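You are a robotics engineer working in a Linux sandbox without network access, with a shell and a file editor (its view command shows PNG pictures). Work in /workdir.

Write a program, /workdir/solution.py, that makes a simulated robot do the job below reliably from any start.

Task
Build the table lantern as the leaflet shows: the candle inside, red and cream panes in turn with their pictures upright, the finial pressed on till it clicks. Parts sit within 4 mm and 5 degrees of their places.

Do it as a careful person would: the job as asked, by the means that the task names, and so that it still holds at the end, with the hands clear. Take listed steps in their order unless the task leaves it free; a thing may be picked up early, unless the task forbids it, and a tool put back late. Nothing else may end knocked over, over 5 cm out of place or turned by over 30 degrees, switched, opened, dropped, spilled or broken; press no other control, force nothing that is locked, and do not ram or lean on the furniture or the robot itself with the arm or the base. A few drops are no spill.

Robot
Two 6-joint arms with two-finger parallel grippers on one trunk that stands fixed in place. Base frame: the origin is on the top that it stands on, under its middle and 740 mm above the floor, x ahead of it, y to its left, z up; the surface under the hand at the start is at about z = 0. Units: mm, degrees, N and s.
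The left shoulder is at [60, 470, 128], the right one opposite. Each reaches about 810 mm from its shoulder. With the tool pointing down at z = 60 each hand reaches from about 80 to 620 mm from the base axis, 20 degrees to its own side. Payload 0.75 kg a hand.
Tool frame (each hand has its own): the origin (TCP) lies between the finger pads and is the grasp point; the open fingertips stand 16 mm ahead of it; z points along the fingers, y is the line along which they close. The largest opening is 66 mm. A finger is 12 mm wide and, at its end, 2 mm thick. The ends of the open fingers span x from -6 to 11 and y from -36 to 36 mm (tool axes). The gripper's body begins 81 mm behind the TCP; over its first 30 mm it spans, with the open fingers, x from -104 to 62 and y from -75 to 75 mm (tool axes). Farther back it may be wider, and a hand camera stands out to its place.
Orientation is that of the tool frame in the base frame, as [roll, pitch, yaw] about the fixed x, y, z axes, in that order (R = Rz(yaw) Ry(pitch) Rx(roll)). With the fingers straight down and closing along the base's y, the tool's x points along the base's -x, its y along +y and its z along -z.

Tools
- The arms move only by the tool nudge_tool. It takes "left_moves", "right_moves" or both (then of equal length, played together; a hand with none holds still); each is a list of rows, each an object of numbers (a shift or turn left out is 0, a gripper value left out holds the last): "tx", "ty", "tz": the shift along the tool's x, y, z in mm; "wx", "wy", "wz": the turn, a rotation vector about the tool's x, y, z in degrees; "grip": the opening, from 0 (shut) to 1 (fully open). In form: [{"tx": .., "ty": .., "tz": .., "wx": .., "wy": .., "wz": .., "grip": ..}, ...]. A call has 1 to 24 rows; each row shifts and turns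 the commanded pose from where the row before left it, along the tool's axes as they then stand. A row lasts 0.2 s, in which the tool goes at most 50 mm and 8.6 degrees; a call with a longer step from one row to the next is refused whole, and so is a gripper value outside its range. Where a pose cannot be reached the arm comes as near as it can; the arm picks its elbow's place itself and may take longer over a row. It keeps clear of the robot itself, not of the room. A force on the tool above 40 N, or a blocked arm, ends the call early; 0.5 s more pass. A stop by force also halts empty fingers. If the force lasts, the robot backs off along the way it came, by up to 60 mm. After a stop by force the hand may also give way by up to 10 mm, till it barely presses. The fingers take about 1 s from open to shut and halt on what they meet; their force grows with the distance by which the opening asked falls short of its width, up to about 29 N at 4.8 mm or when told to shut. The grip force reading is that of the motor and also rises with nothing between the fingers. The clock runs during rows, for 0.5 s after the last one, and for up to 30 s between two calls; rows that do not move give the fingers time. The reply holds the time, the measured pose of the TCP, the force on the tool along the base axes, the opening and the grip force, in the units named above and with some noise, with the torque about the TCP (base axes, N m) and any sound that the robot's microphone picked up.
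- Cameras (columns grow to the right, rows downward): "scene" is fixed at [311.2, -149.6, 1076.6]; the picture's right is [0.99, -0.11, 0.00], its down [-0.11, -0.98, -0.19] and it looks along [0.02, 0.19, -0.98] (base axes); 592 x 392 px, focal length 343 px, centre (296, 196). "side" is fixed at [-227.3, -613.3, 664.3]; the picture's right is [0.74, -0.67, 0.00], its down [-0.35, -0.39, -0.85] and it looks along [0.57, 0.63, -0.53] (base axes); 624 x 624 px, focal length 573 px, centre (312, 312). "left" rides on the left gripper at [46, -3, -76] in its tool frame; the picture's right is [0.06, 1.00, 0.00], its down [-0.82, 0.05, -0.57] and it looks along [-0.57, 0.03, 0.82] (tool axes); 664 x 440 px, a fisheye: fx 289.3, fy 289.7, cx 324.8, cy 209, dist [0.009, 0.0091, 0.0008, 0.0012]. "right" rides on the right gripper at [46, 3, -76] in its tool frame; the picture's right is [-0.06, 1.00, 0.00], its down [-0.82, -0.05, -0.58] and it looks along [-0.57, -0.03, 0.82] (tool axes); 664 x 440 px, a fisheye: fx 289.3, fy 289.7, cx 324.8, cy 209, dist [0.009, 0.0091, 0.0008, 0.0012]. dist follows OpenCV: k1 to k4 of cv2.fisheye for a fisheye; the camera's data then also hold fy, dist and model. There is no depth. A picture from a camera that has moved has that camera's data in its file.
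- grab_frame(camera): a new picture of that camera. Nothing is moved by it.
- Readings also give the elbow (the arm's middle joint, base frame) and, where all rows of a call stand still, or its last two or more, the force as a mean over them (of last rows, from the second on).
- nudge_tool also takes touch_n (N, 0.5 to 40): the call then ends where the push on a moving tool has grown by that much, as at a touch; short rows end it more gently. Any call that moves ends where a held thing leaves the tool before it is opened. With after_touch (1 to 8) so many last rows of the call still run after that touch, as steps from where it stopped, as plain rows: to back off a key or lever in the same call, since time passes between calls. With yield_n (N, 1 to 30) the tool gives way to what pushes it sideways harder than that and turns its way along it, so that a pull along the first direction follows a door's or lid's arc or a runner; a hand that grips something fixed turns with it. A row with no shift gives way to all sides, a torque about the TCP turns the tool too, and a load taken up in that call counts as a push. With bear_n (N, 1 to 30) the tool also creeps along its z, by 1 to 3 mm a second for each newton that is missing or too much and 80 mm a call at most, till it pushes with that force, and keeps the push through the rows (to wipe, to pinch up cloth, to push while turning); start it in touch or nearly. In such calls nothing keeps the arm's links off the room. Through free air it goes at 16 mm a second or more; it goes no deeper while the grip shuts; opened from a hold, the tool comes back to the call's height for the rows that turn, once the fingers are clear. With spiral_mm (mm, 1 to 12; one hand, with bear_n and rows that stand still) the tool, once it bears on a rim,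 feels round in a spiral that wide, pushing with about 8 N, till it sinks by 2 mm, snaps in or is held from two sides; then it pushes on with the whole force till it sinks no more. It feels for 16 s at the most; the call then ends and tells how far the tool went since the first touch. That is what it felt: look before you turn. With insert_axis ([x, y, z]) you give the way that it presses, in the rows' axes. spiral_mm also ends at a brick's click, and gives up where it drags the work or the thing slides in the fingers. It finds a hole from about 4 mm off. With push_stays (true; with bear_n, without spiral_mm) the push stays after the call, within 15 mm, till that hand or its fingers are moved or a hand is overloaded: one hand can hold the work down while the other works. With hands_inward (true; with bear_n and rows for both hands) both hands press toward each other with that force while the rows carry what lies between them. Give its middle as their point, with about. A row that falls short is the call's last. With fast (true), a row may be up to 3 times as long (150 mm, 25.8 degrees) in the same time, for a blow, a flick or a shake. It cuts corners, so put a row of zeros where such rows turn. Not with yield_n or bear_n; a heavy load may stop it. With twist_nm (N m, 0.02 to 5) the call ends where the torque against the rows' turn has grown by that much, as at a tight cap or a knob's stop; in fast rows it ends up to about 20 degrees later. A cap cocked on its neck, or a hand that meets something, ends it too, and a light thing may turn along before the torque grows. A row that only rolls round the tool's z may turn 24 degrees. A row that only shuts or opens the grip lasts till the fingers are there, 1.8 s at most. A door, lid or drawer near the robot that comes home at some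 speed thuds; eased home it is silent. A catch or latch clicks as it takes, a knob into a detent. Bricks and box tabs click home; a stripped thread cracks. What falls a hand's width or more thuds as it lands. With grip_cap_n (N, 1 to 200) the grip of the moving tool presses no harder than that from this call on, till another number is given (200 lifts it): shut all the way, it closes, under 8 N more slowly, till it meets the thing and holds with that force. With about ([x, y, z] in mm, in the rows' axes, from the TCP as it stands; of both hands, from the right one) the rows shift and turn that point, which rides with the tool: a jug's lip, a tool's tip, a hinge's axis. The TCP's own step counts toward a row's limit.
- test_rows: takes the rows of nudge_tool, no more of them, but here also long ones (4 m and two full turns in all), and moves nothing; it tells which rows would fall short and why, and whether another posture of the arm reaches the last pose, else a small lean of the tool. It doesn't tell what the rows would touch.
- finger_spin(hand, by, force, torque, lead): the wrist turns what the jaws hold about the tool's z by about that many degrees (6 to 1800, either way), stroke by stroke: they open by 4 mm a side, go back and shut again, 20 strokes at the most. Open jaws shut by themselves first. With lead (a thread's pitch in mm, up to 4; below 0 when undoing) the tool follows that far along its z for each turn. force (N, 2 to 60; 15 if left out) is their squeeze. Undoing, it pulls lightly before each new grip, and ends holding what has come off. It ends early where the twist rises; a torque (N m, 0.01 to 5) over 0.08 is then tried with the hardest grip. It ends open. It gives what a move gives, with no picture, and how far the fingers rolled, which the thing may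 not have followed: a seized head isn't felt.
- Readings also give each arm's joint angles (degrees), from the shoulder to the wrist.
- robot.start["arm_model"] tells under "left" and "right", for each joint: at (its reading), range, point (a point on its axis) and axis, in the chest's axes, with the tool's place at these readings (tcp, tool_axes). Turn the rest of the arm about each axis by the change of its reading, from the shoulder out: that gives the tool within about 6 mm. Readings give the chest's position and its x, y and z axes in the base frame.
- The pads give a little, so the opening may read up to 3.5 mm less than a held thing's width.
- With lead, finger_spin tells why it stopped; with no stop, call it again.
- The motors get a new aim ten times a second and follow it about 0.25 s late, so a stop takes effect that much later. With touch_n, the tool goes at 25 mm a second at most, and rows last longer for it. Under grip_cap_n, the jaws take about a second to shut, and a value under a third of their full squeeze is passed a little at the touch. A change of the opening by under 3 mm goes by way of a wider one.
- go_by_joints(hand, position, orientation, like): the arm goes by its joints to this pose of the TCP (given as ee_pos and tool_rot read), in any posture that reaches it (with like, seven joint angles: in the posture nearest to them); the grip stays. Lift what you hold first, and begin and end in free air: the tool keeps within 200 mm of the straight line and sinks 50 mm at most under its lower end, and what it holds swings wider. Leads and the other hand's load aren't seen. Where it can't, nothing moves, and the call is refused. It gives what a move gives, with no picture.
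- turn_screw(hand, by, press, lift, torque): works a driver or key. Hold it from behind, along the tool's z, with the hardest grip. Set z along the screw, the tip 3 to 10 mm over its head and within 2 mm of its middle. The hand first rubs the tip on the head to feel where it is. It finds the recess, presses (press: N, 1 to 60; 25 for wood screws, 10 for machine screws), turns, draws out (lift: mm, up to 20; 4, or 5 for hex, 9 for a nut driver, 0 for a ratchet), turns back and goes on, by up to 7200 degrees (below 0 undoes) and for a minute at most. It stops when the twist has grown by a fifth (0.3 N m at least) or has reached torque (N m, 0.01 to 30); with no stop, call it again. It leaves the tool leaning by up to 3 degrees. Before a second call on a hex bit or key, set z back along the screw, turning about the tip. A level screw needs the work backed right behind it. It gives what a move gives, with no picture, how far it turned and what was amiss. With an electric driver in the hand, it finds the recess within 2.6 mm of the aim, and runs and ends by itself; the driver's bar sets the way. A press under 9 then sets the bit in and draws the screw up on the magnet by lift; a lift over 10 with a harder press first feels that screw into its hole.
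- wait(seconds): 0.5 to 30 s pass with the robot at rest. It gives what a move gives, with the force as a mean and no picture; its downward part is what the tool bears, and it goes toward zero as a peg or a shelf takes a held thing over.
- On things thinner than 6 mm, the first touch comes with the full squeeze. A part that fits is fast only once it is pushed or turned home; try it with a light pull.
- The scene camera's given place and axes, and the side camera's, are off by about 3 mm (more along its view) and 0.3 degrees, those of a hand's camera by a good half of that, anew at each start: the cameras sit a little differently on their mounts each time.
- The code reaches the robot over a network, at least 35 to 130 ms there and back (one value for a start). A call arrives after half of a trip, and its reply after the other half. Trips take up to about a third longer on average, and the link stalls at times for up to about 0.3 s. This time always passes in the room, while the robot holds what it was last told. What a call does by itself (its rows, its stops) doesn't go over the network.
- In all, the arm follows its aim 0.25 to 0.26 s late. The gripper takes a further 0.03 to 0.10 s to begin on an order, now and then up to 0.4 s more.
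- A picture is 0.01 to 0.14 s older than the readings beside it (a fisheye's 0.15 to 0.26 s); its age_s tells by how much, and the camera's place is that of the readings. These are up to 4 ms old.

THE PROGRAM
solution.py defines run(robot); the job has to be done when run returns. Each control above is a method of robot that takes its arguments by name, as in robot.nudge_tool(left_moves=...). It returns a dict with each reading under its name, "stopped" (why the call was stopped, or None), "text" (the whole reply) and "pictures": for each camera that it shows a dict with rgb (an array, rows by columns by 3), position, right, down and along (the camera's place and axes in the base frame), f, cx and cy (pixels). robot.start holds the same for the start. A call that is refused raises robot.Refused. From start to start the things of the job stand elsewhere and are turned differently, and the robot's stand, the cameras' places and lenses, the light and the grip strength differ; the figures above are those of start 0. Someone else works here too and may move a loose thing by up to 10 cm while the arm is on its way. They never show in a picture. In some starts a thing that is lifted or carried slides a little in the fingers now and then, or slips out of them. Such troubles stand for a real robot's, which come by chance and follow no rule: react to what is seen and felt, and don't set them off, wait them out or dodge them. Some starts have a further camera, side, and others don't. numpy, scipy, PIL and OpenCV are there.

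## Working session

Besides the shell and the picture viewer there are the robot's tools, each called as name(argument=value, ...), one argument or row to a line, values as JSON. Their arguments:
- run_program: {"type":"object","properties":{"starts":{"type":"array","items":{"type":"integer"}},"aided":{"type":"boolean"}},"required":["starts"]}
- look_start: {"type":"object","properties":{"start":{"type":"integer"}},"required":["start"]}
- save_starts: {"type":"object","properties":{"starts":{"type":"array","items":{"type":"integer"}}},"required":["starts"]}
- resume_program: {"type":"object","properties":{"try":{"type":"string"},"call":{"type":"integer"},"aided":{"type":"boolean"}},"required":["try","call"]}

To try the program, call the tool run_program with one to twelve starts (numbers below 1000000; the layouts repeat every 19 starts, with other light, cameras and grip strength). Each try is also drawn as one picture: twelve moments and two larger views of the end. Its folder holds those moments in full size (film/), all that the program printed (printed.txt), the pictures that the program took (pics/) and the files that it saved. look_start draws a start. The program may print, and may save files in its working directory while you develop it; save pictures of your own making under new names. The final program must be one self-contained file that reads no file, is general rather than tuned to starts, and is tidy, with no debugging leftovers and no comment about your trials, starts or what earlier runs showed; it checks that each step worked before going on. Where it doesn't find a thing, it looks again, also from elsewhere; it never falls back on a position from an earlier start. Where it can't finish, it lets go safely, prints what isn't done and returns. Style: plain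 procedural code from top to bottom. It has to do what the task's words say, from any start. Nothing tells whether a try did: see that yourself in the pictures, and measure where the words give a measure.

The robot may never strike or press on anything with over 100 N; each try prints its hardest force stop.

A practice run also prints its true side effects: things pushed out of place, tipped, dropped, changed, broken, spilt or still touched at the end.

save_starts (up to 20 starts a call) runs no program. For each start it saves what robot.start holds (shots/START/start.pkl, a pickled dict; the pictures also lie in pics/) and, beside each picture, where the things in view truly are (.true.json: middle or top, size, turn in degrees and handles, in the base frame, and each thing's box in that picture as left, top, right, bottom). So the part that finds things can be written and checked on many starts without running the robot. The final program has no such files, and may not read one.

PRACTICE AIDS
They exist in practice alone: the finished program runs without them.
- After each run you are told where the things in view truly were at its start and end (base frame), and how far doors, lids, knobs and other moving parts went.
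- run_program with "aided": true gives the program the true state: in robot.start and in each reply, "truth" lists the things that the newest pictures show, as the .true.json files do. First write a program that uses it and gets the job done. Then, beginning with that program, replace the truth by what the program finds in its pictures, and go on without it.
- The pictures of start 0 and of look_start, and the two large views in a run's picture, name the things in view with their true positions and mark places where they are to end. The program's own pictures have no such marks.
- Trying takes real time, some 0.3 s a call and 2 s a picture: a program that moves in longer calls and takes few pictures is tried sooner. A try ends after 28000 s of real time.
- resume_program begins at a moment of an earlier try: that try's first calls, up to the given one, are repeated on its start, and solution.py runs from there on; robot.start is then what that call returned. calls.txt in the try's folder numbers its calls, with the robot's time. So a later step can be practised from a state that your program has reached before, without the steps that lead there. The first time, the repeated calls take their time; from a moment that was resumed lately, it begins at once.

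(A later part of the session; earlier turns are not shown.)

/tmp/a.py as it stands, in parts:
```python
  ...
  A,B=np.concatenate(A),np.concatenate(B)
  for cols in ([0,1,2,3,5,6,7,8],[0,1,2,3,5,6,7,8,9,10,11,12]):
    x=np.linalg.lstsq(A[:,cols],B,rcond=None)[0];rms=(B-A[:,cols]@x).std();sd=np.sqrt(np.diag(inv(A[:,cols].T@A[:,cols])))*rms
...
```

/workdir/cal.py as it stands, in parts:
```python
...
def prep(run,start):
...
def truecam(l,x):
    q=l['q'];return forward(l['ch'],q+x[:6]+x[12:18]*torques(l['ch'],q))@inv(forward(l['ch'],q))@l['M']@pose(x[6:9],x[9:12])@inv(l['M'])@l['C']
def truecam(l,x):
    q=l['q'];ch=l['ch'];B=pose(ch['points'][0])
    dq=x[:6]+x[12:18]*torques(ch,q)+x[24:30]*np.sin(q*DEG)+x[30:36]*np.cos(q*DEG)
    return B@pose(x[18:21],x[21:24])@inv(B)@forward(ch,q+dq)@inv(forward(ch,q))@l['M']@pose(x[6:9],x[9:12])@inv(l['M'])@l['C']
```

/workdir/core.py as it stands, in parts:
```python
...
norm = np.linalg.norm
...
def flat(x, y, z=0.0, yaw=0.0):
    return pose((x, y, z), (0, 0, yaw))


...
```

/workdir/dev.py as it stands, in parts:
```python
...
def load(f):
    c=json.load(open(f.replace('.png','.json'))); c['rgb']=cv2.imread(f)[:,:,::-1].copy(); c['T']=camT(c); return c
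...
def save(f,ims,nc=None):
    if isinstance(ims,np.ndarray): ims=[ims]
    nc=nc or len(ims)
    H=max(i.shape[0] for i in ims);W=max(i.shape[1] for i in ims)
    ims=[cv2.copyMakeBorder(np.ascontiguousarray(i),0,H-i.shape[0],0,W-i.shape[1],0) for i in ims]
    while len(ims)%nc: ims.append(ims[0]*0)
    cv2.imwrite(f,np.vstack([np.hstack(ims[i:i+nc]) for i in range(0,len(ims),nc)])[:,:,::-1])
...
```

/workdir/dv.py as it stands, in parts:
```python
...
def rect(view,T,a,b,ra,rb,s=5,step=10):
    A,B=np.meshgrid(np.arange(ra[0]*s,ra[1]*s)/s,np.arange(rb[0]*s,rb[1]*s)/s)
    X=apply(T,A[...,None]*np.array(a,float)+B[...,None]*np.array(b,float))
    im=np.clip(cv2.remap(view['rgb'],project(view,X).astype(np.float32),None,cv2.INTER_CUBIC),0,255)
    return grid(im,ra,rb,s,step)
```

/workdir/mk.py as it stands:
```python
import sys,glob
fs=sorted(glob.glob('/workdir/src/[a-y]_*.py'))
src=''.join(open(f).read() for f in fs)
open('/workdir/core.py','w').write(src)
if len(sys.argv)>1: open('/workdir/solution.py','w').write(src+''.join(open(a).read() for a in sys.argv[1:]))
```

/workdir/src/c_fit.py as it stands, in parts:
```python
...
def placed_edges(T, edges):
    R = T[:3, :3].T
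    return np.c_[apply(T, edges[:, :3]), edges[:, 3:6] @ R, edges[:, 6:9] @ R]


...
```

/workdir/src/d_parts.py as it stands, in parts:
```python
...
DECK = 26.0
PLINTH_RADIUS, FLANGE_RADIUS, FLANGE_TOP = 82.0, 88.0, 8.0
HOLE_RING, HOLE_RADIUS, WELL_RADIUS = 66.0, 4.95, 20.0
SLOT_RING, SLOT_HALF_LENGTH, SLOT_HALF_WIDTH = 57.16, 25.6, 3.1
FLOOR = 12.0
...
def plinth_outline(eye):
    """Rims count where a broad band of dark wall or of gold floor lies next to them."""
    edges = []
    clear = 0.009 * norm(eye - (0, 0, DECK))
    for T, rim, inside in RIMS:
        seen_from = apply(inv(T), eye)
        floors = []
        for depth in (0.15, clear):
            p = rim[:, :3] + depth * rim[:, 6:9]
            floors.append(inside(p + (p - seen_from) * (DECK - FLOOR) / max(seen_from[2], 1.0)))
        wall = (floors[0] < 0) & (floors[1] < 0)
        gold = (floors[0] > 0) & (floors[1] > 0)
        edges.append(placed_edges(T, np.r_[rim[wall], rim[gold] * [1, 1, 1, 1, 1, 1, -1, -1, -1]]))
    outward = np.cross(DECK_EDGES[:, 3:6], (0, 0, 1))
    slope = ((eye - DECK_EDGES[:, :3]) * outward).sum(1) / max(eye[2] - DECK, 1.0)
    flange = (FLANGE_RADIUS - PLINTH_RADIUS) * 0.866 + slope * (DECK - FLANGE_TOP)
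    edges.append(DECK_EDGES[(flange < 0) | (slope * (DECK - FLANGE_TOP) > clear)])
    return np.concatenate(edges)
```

View /workdir/v/a.png

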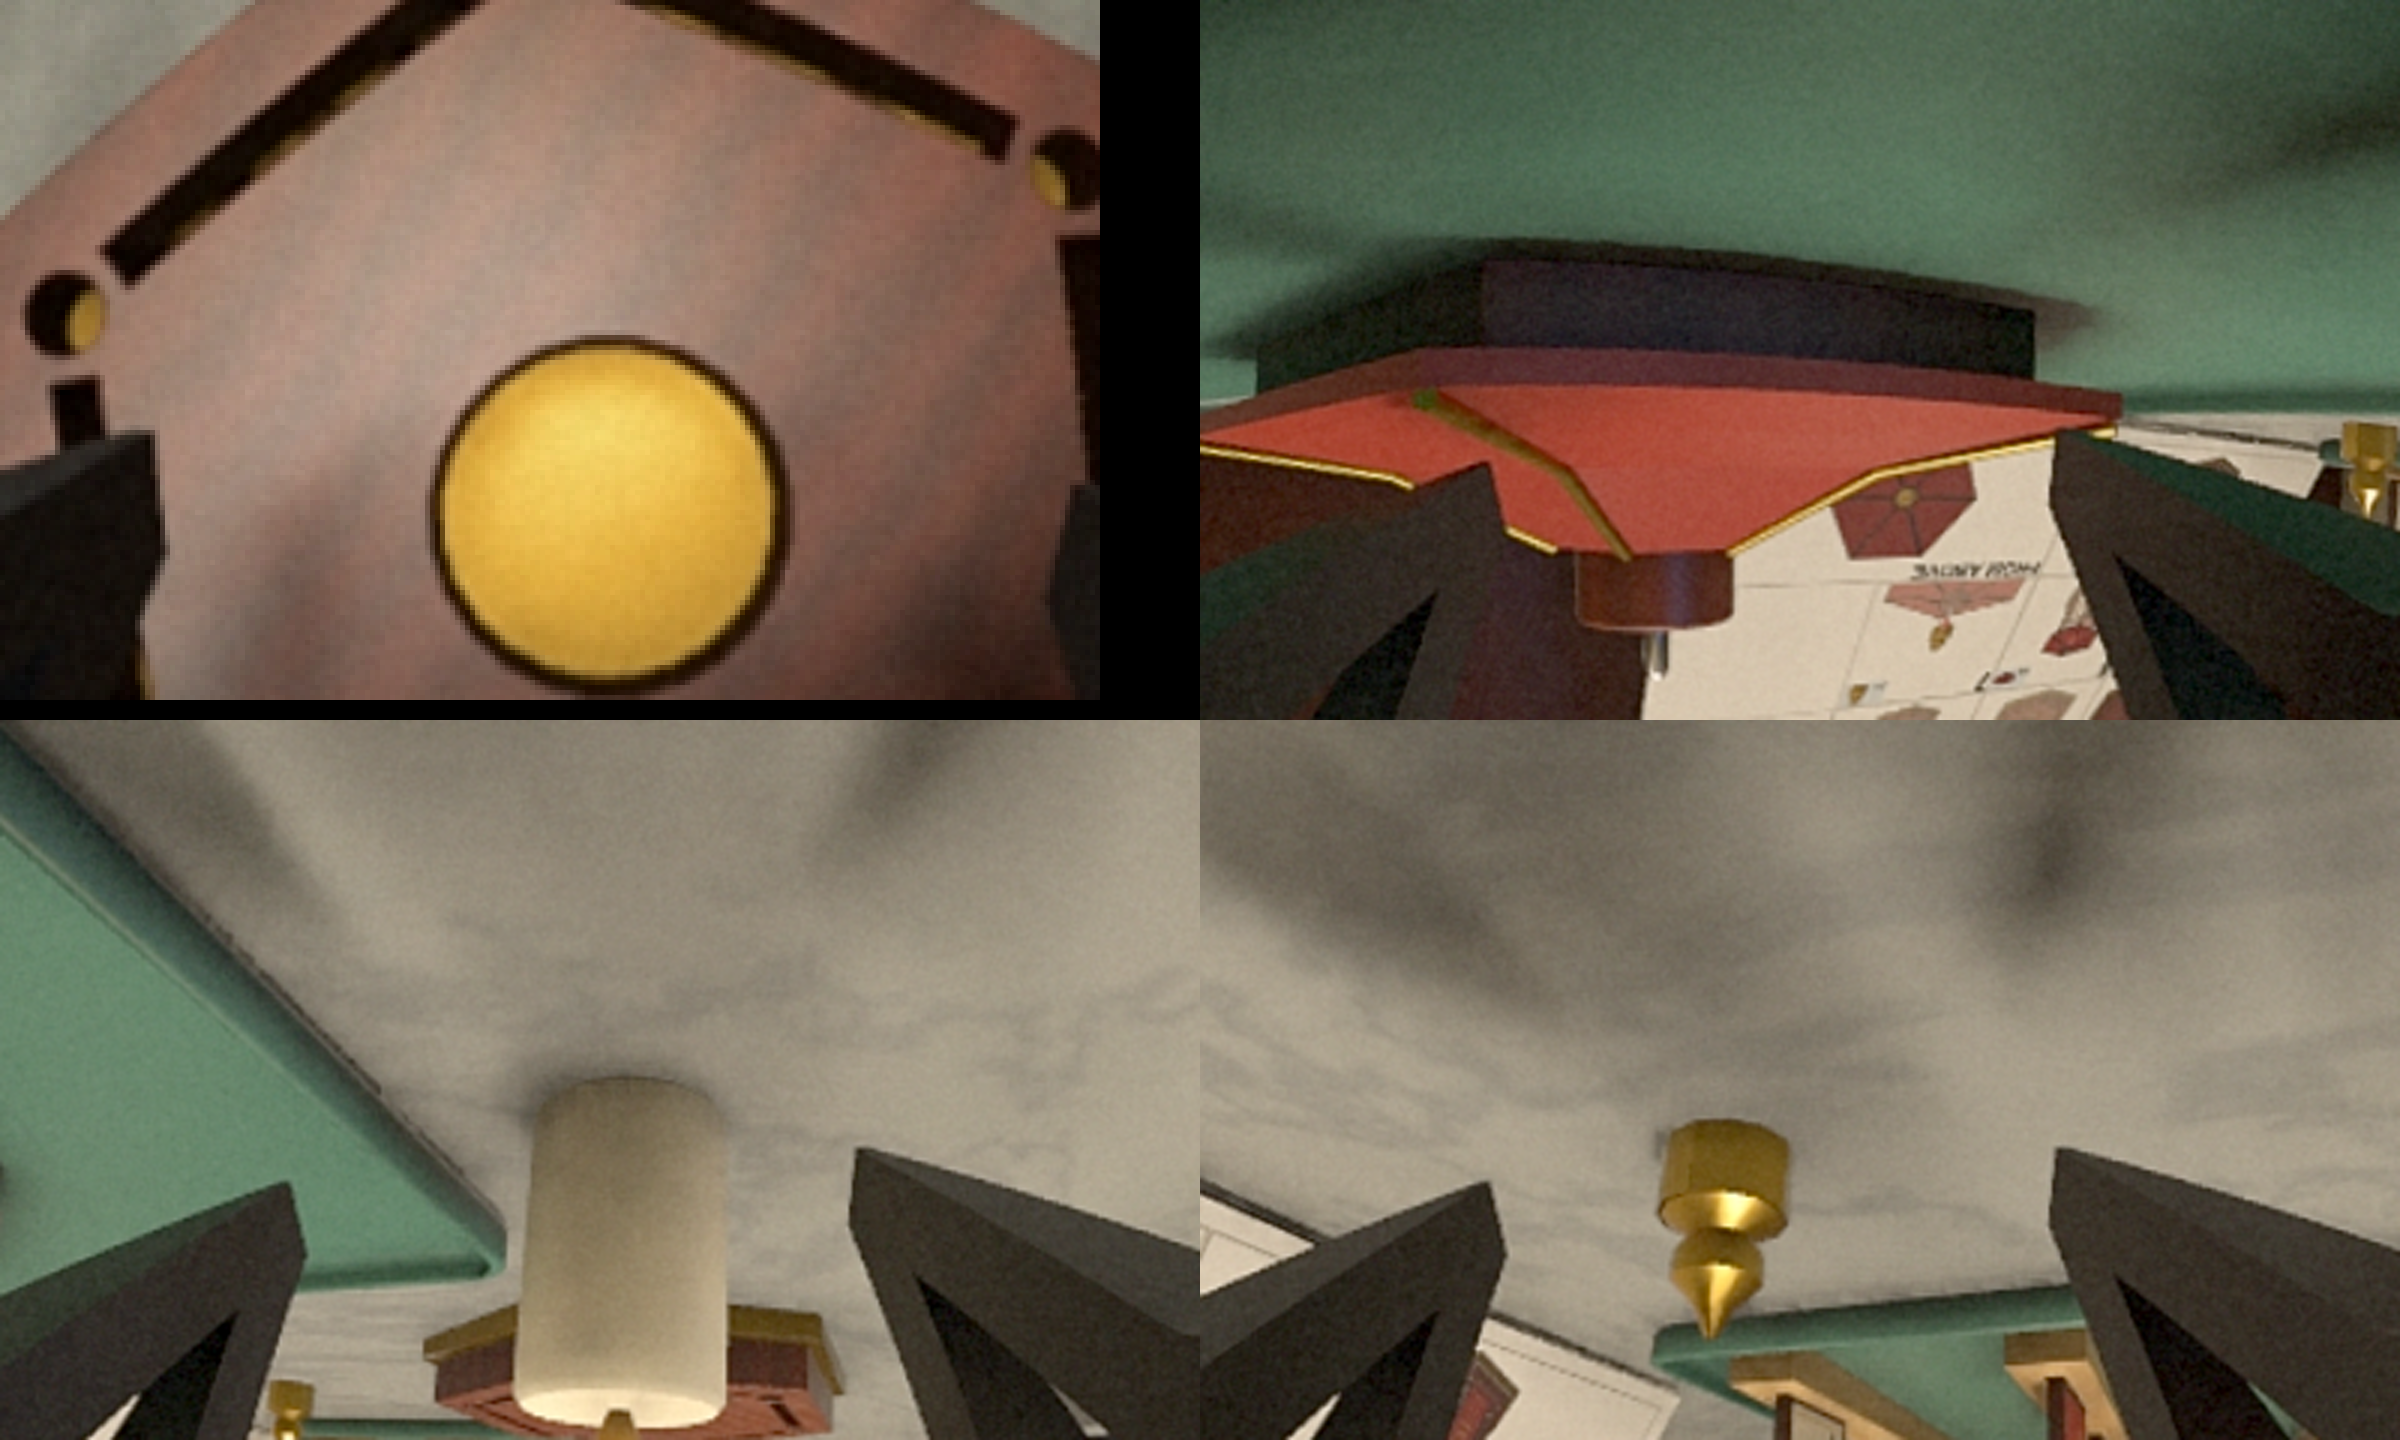

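```bash
cd /workdir; python3 - <<'E'
s=open('/workdir/src/d_parts.py').read()
old=s[s.index("        floors = []"):s.index("    outward = np.cross")]
new='''        wall = np.ones(len(rim), bool)
        for depth in (0.15, clear):
            p = rim[:, :3] + depth * rim[:, 6:9]
            wall &= inside(p + (p - seen_from) * (DECK - FLOOR) / max(seen_from[2], 1.0)) < 0
        edges.append(placed_edges(T, rim[wall]))
'''
s=s.replace(old,new).replace("of dark wall or of gold floor lies","of dark wall lies").replace("57.16, 25.6, 3.1","57.13, 25.6, 3.1").replace("66.0, 4.95, 20.0","66.0, 4.9, 20.0")
open('/workdir/src/d_parts.py','w').write(s)
E
python3 mk.py; sed -i 's/\[0,1,2,3,5,6,7,8\],\[0,1,2,3,5,6,7,8,9,10,11,12\]/[0,1,2,3,5,6],[0,1,2,3,5,6,7],[0,1,2,3,5,6,7,9,10,11,12]/' /tmp/a.py; python3 /tmp/a.py | tr -s ' '; cat > /tmp/b.py <<'E'
import sys;sys.path.insert(0,'/workdir')
from cal import *
P,ch,S=prep('runs/004_start14',14);X=pickle.load(open('/tmp/X14.pkl','rb'))
D={l['i']:l for l in P}
def side(i,c,ra,rb,s,step=5):
    l=D[i];v=l['v'];v['T']=truecam(l,X[l['h']]);d=np.array(c)-v['T'][:3,3]
    print(i,'elev',np.degrees(np.arctan2(-d[2],norm(d[:2]))),norm(d),'az',np.degrees(np.arctan2(d[1],d[0])))
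    return rect(v,flat(*c,np.degrees(np.arctan2(d[1],d[0]))),(0,-1,0),(0,0,-1),ra,rb,s,step)
save('v/a.png',[side(242,(373,-230,5),(-105,105),(-80,10),7,10),np.hstack([side(246,(143,-148,0),(-30,30),(-85,15),7),side(252,(388,76,0),(-20,20),(-42,8),14)])],1)
E
python3 /tmp/b.py
```

```text
left rms 0.194 -> 0.189 deck_apo 0.12(0.01) slot_apo 0.02(0.01) slot_w 0.01(0.01) slot_l 0.02(0.01) hole_r 0.05(0.01) well_r 0.03(0.01)
left rms 0.194 -> 0.186 deck_apo 0.12(0.01) slot_apo 0.01(0.01) slot_w 0.20(0.02) slot_l 0.18(0.02) hole_r 0.23(0.02) well_r 0.19(0.02) darkbias 0.24(0.02)
left rms 0.194 -> 0.178 deck_apo 0.10(0.01) slot_apo 0.02(0.01) slot_w 0.21(0.02) slot_l 0.20(0.02) hole_r 0.23(0.02) well_r 0.25(0.02) darkbias 0.25(0.02) f 4.85(0.49) cx 2.67(0.35) cy 6.36(0.64) k1 -0.05(0.05)
right rms 0.189 -> 0.183 deck_apo -0.06(0.02) slot_apo -0.01(0.01) slot_w -0.01(0.01) slot_l -0.08(0.01) hole_r -0.04(0.01) well_r -0.13(0.02)
right rms 0.189 -> 0.179 deck_apo -0.06(0.02) slot_apo -0.01(0.01) slot_w 0.17(0.02) slot_l 0.08(0.02) hole_r 0.13(0.02) well_r 0.03(0.02) darkbias 0.19(0.02)
right rms 0.189 -> 0.169 deck_apo -0.08(0.02) slot_apo 0.00(0.01) slot_w 0.17(0.02) slot_l 0.09(0.02) hole_r 0.13(0.02) well_r 0.13(0.02) darkbias 0.20(0.02) f 6.88(0.51) cx -4.52(0.71) cy 7.22(0.89) k1 -0.04(0.05)
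242 elev 7.954350579039031 183.99901050588562 az 15.297152691968378
246 elev 29.616107848043466 175.1290307830333 az 74.71472770395383
252 elev 28.881143107002117 174.2253465002638 az 56.346652266543224
```

View /workdir/v/a.png

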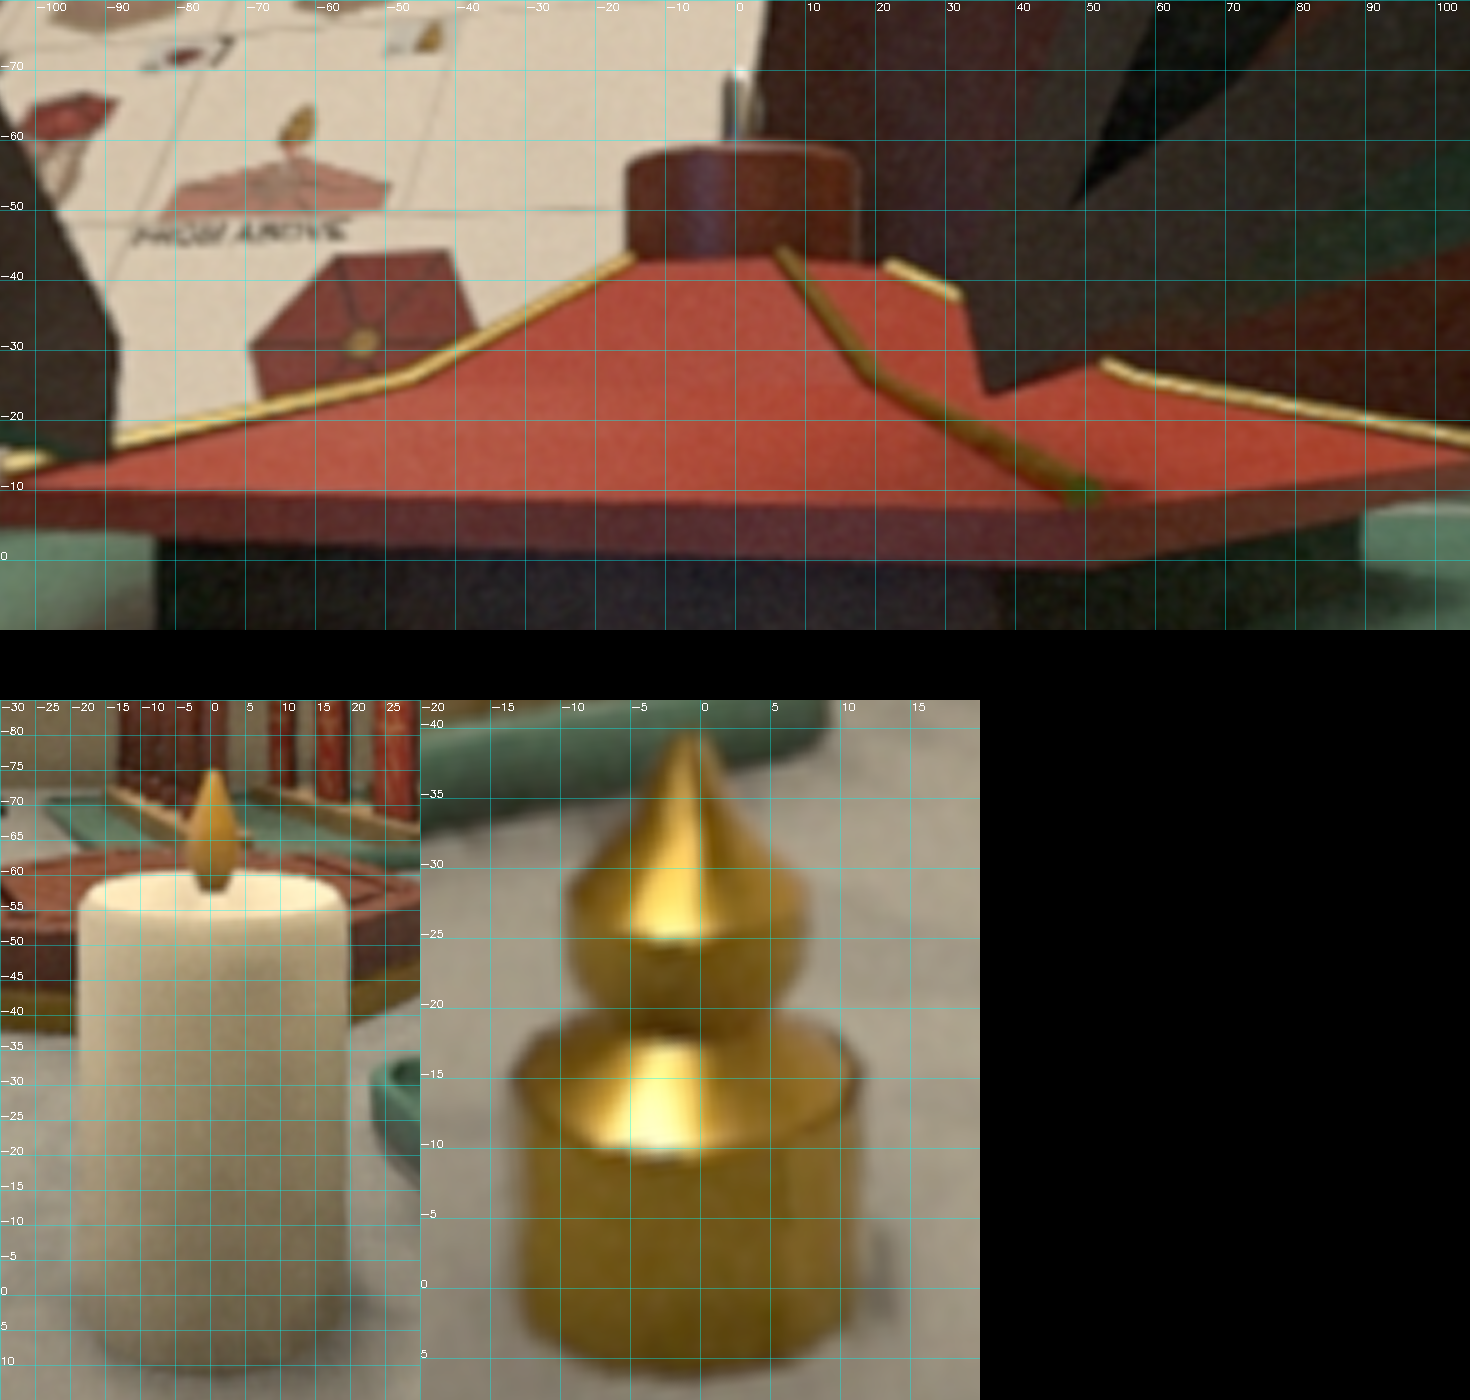

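```bash
cd /workdir; cat > /tmp/b.py <<'E'
import sys;sys.path.insert(0,'/workdir')
from cal import *
P,ch,S=prep('runs/004_start14',14);X=pickle.load(open('/tmp/X14.pkl','rb'))
D={l['i']:l for l in P}
for l in P: l['v']['T']=truecam(l,X[l['h']])
a=rect(D[0]['v'],flat(346,310,19),(0,1,0),(1,0,0),(-165,165),(-160,130),2.6,10)
b=rect(D[7]['v'],flat(346,310,19),(0,1,0),(1,0,0),(-165,165),(-160,130),2.6,10)
c=rect(D[11]['v'],flat(241,332,0),(0,1,0),(0,0,-1),(-60,25),(-140,0),6,5)
d=rect(D[2]['v'],flat(343.5,220,0),(0,1,0),(0,0,-1),(-40,40),(-130,10),6,5)
e=rect(D[3]['v'],flat(433.5,310,0),(0,1,0),(0,0,-1),(-40,40),(-130,10),6,5)
save('v/a.png',[np.hstack([a,b]),np.hstack([c,d,e])],1)
E
python3 /tmp/b.py
```

```text
(no output)
```

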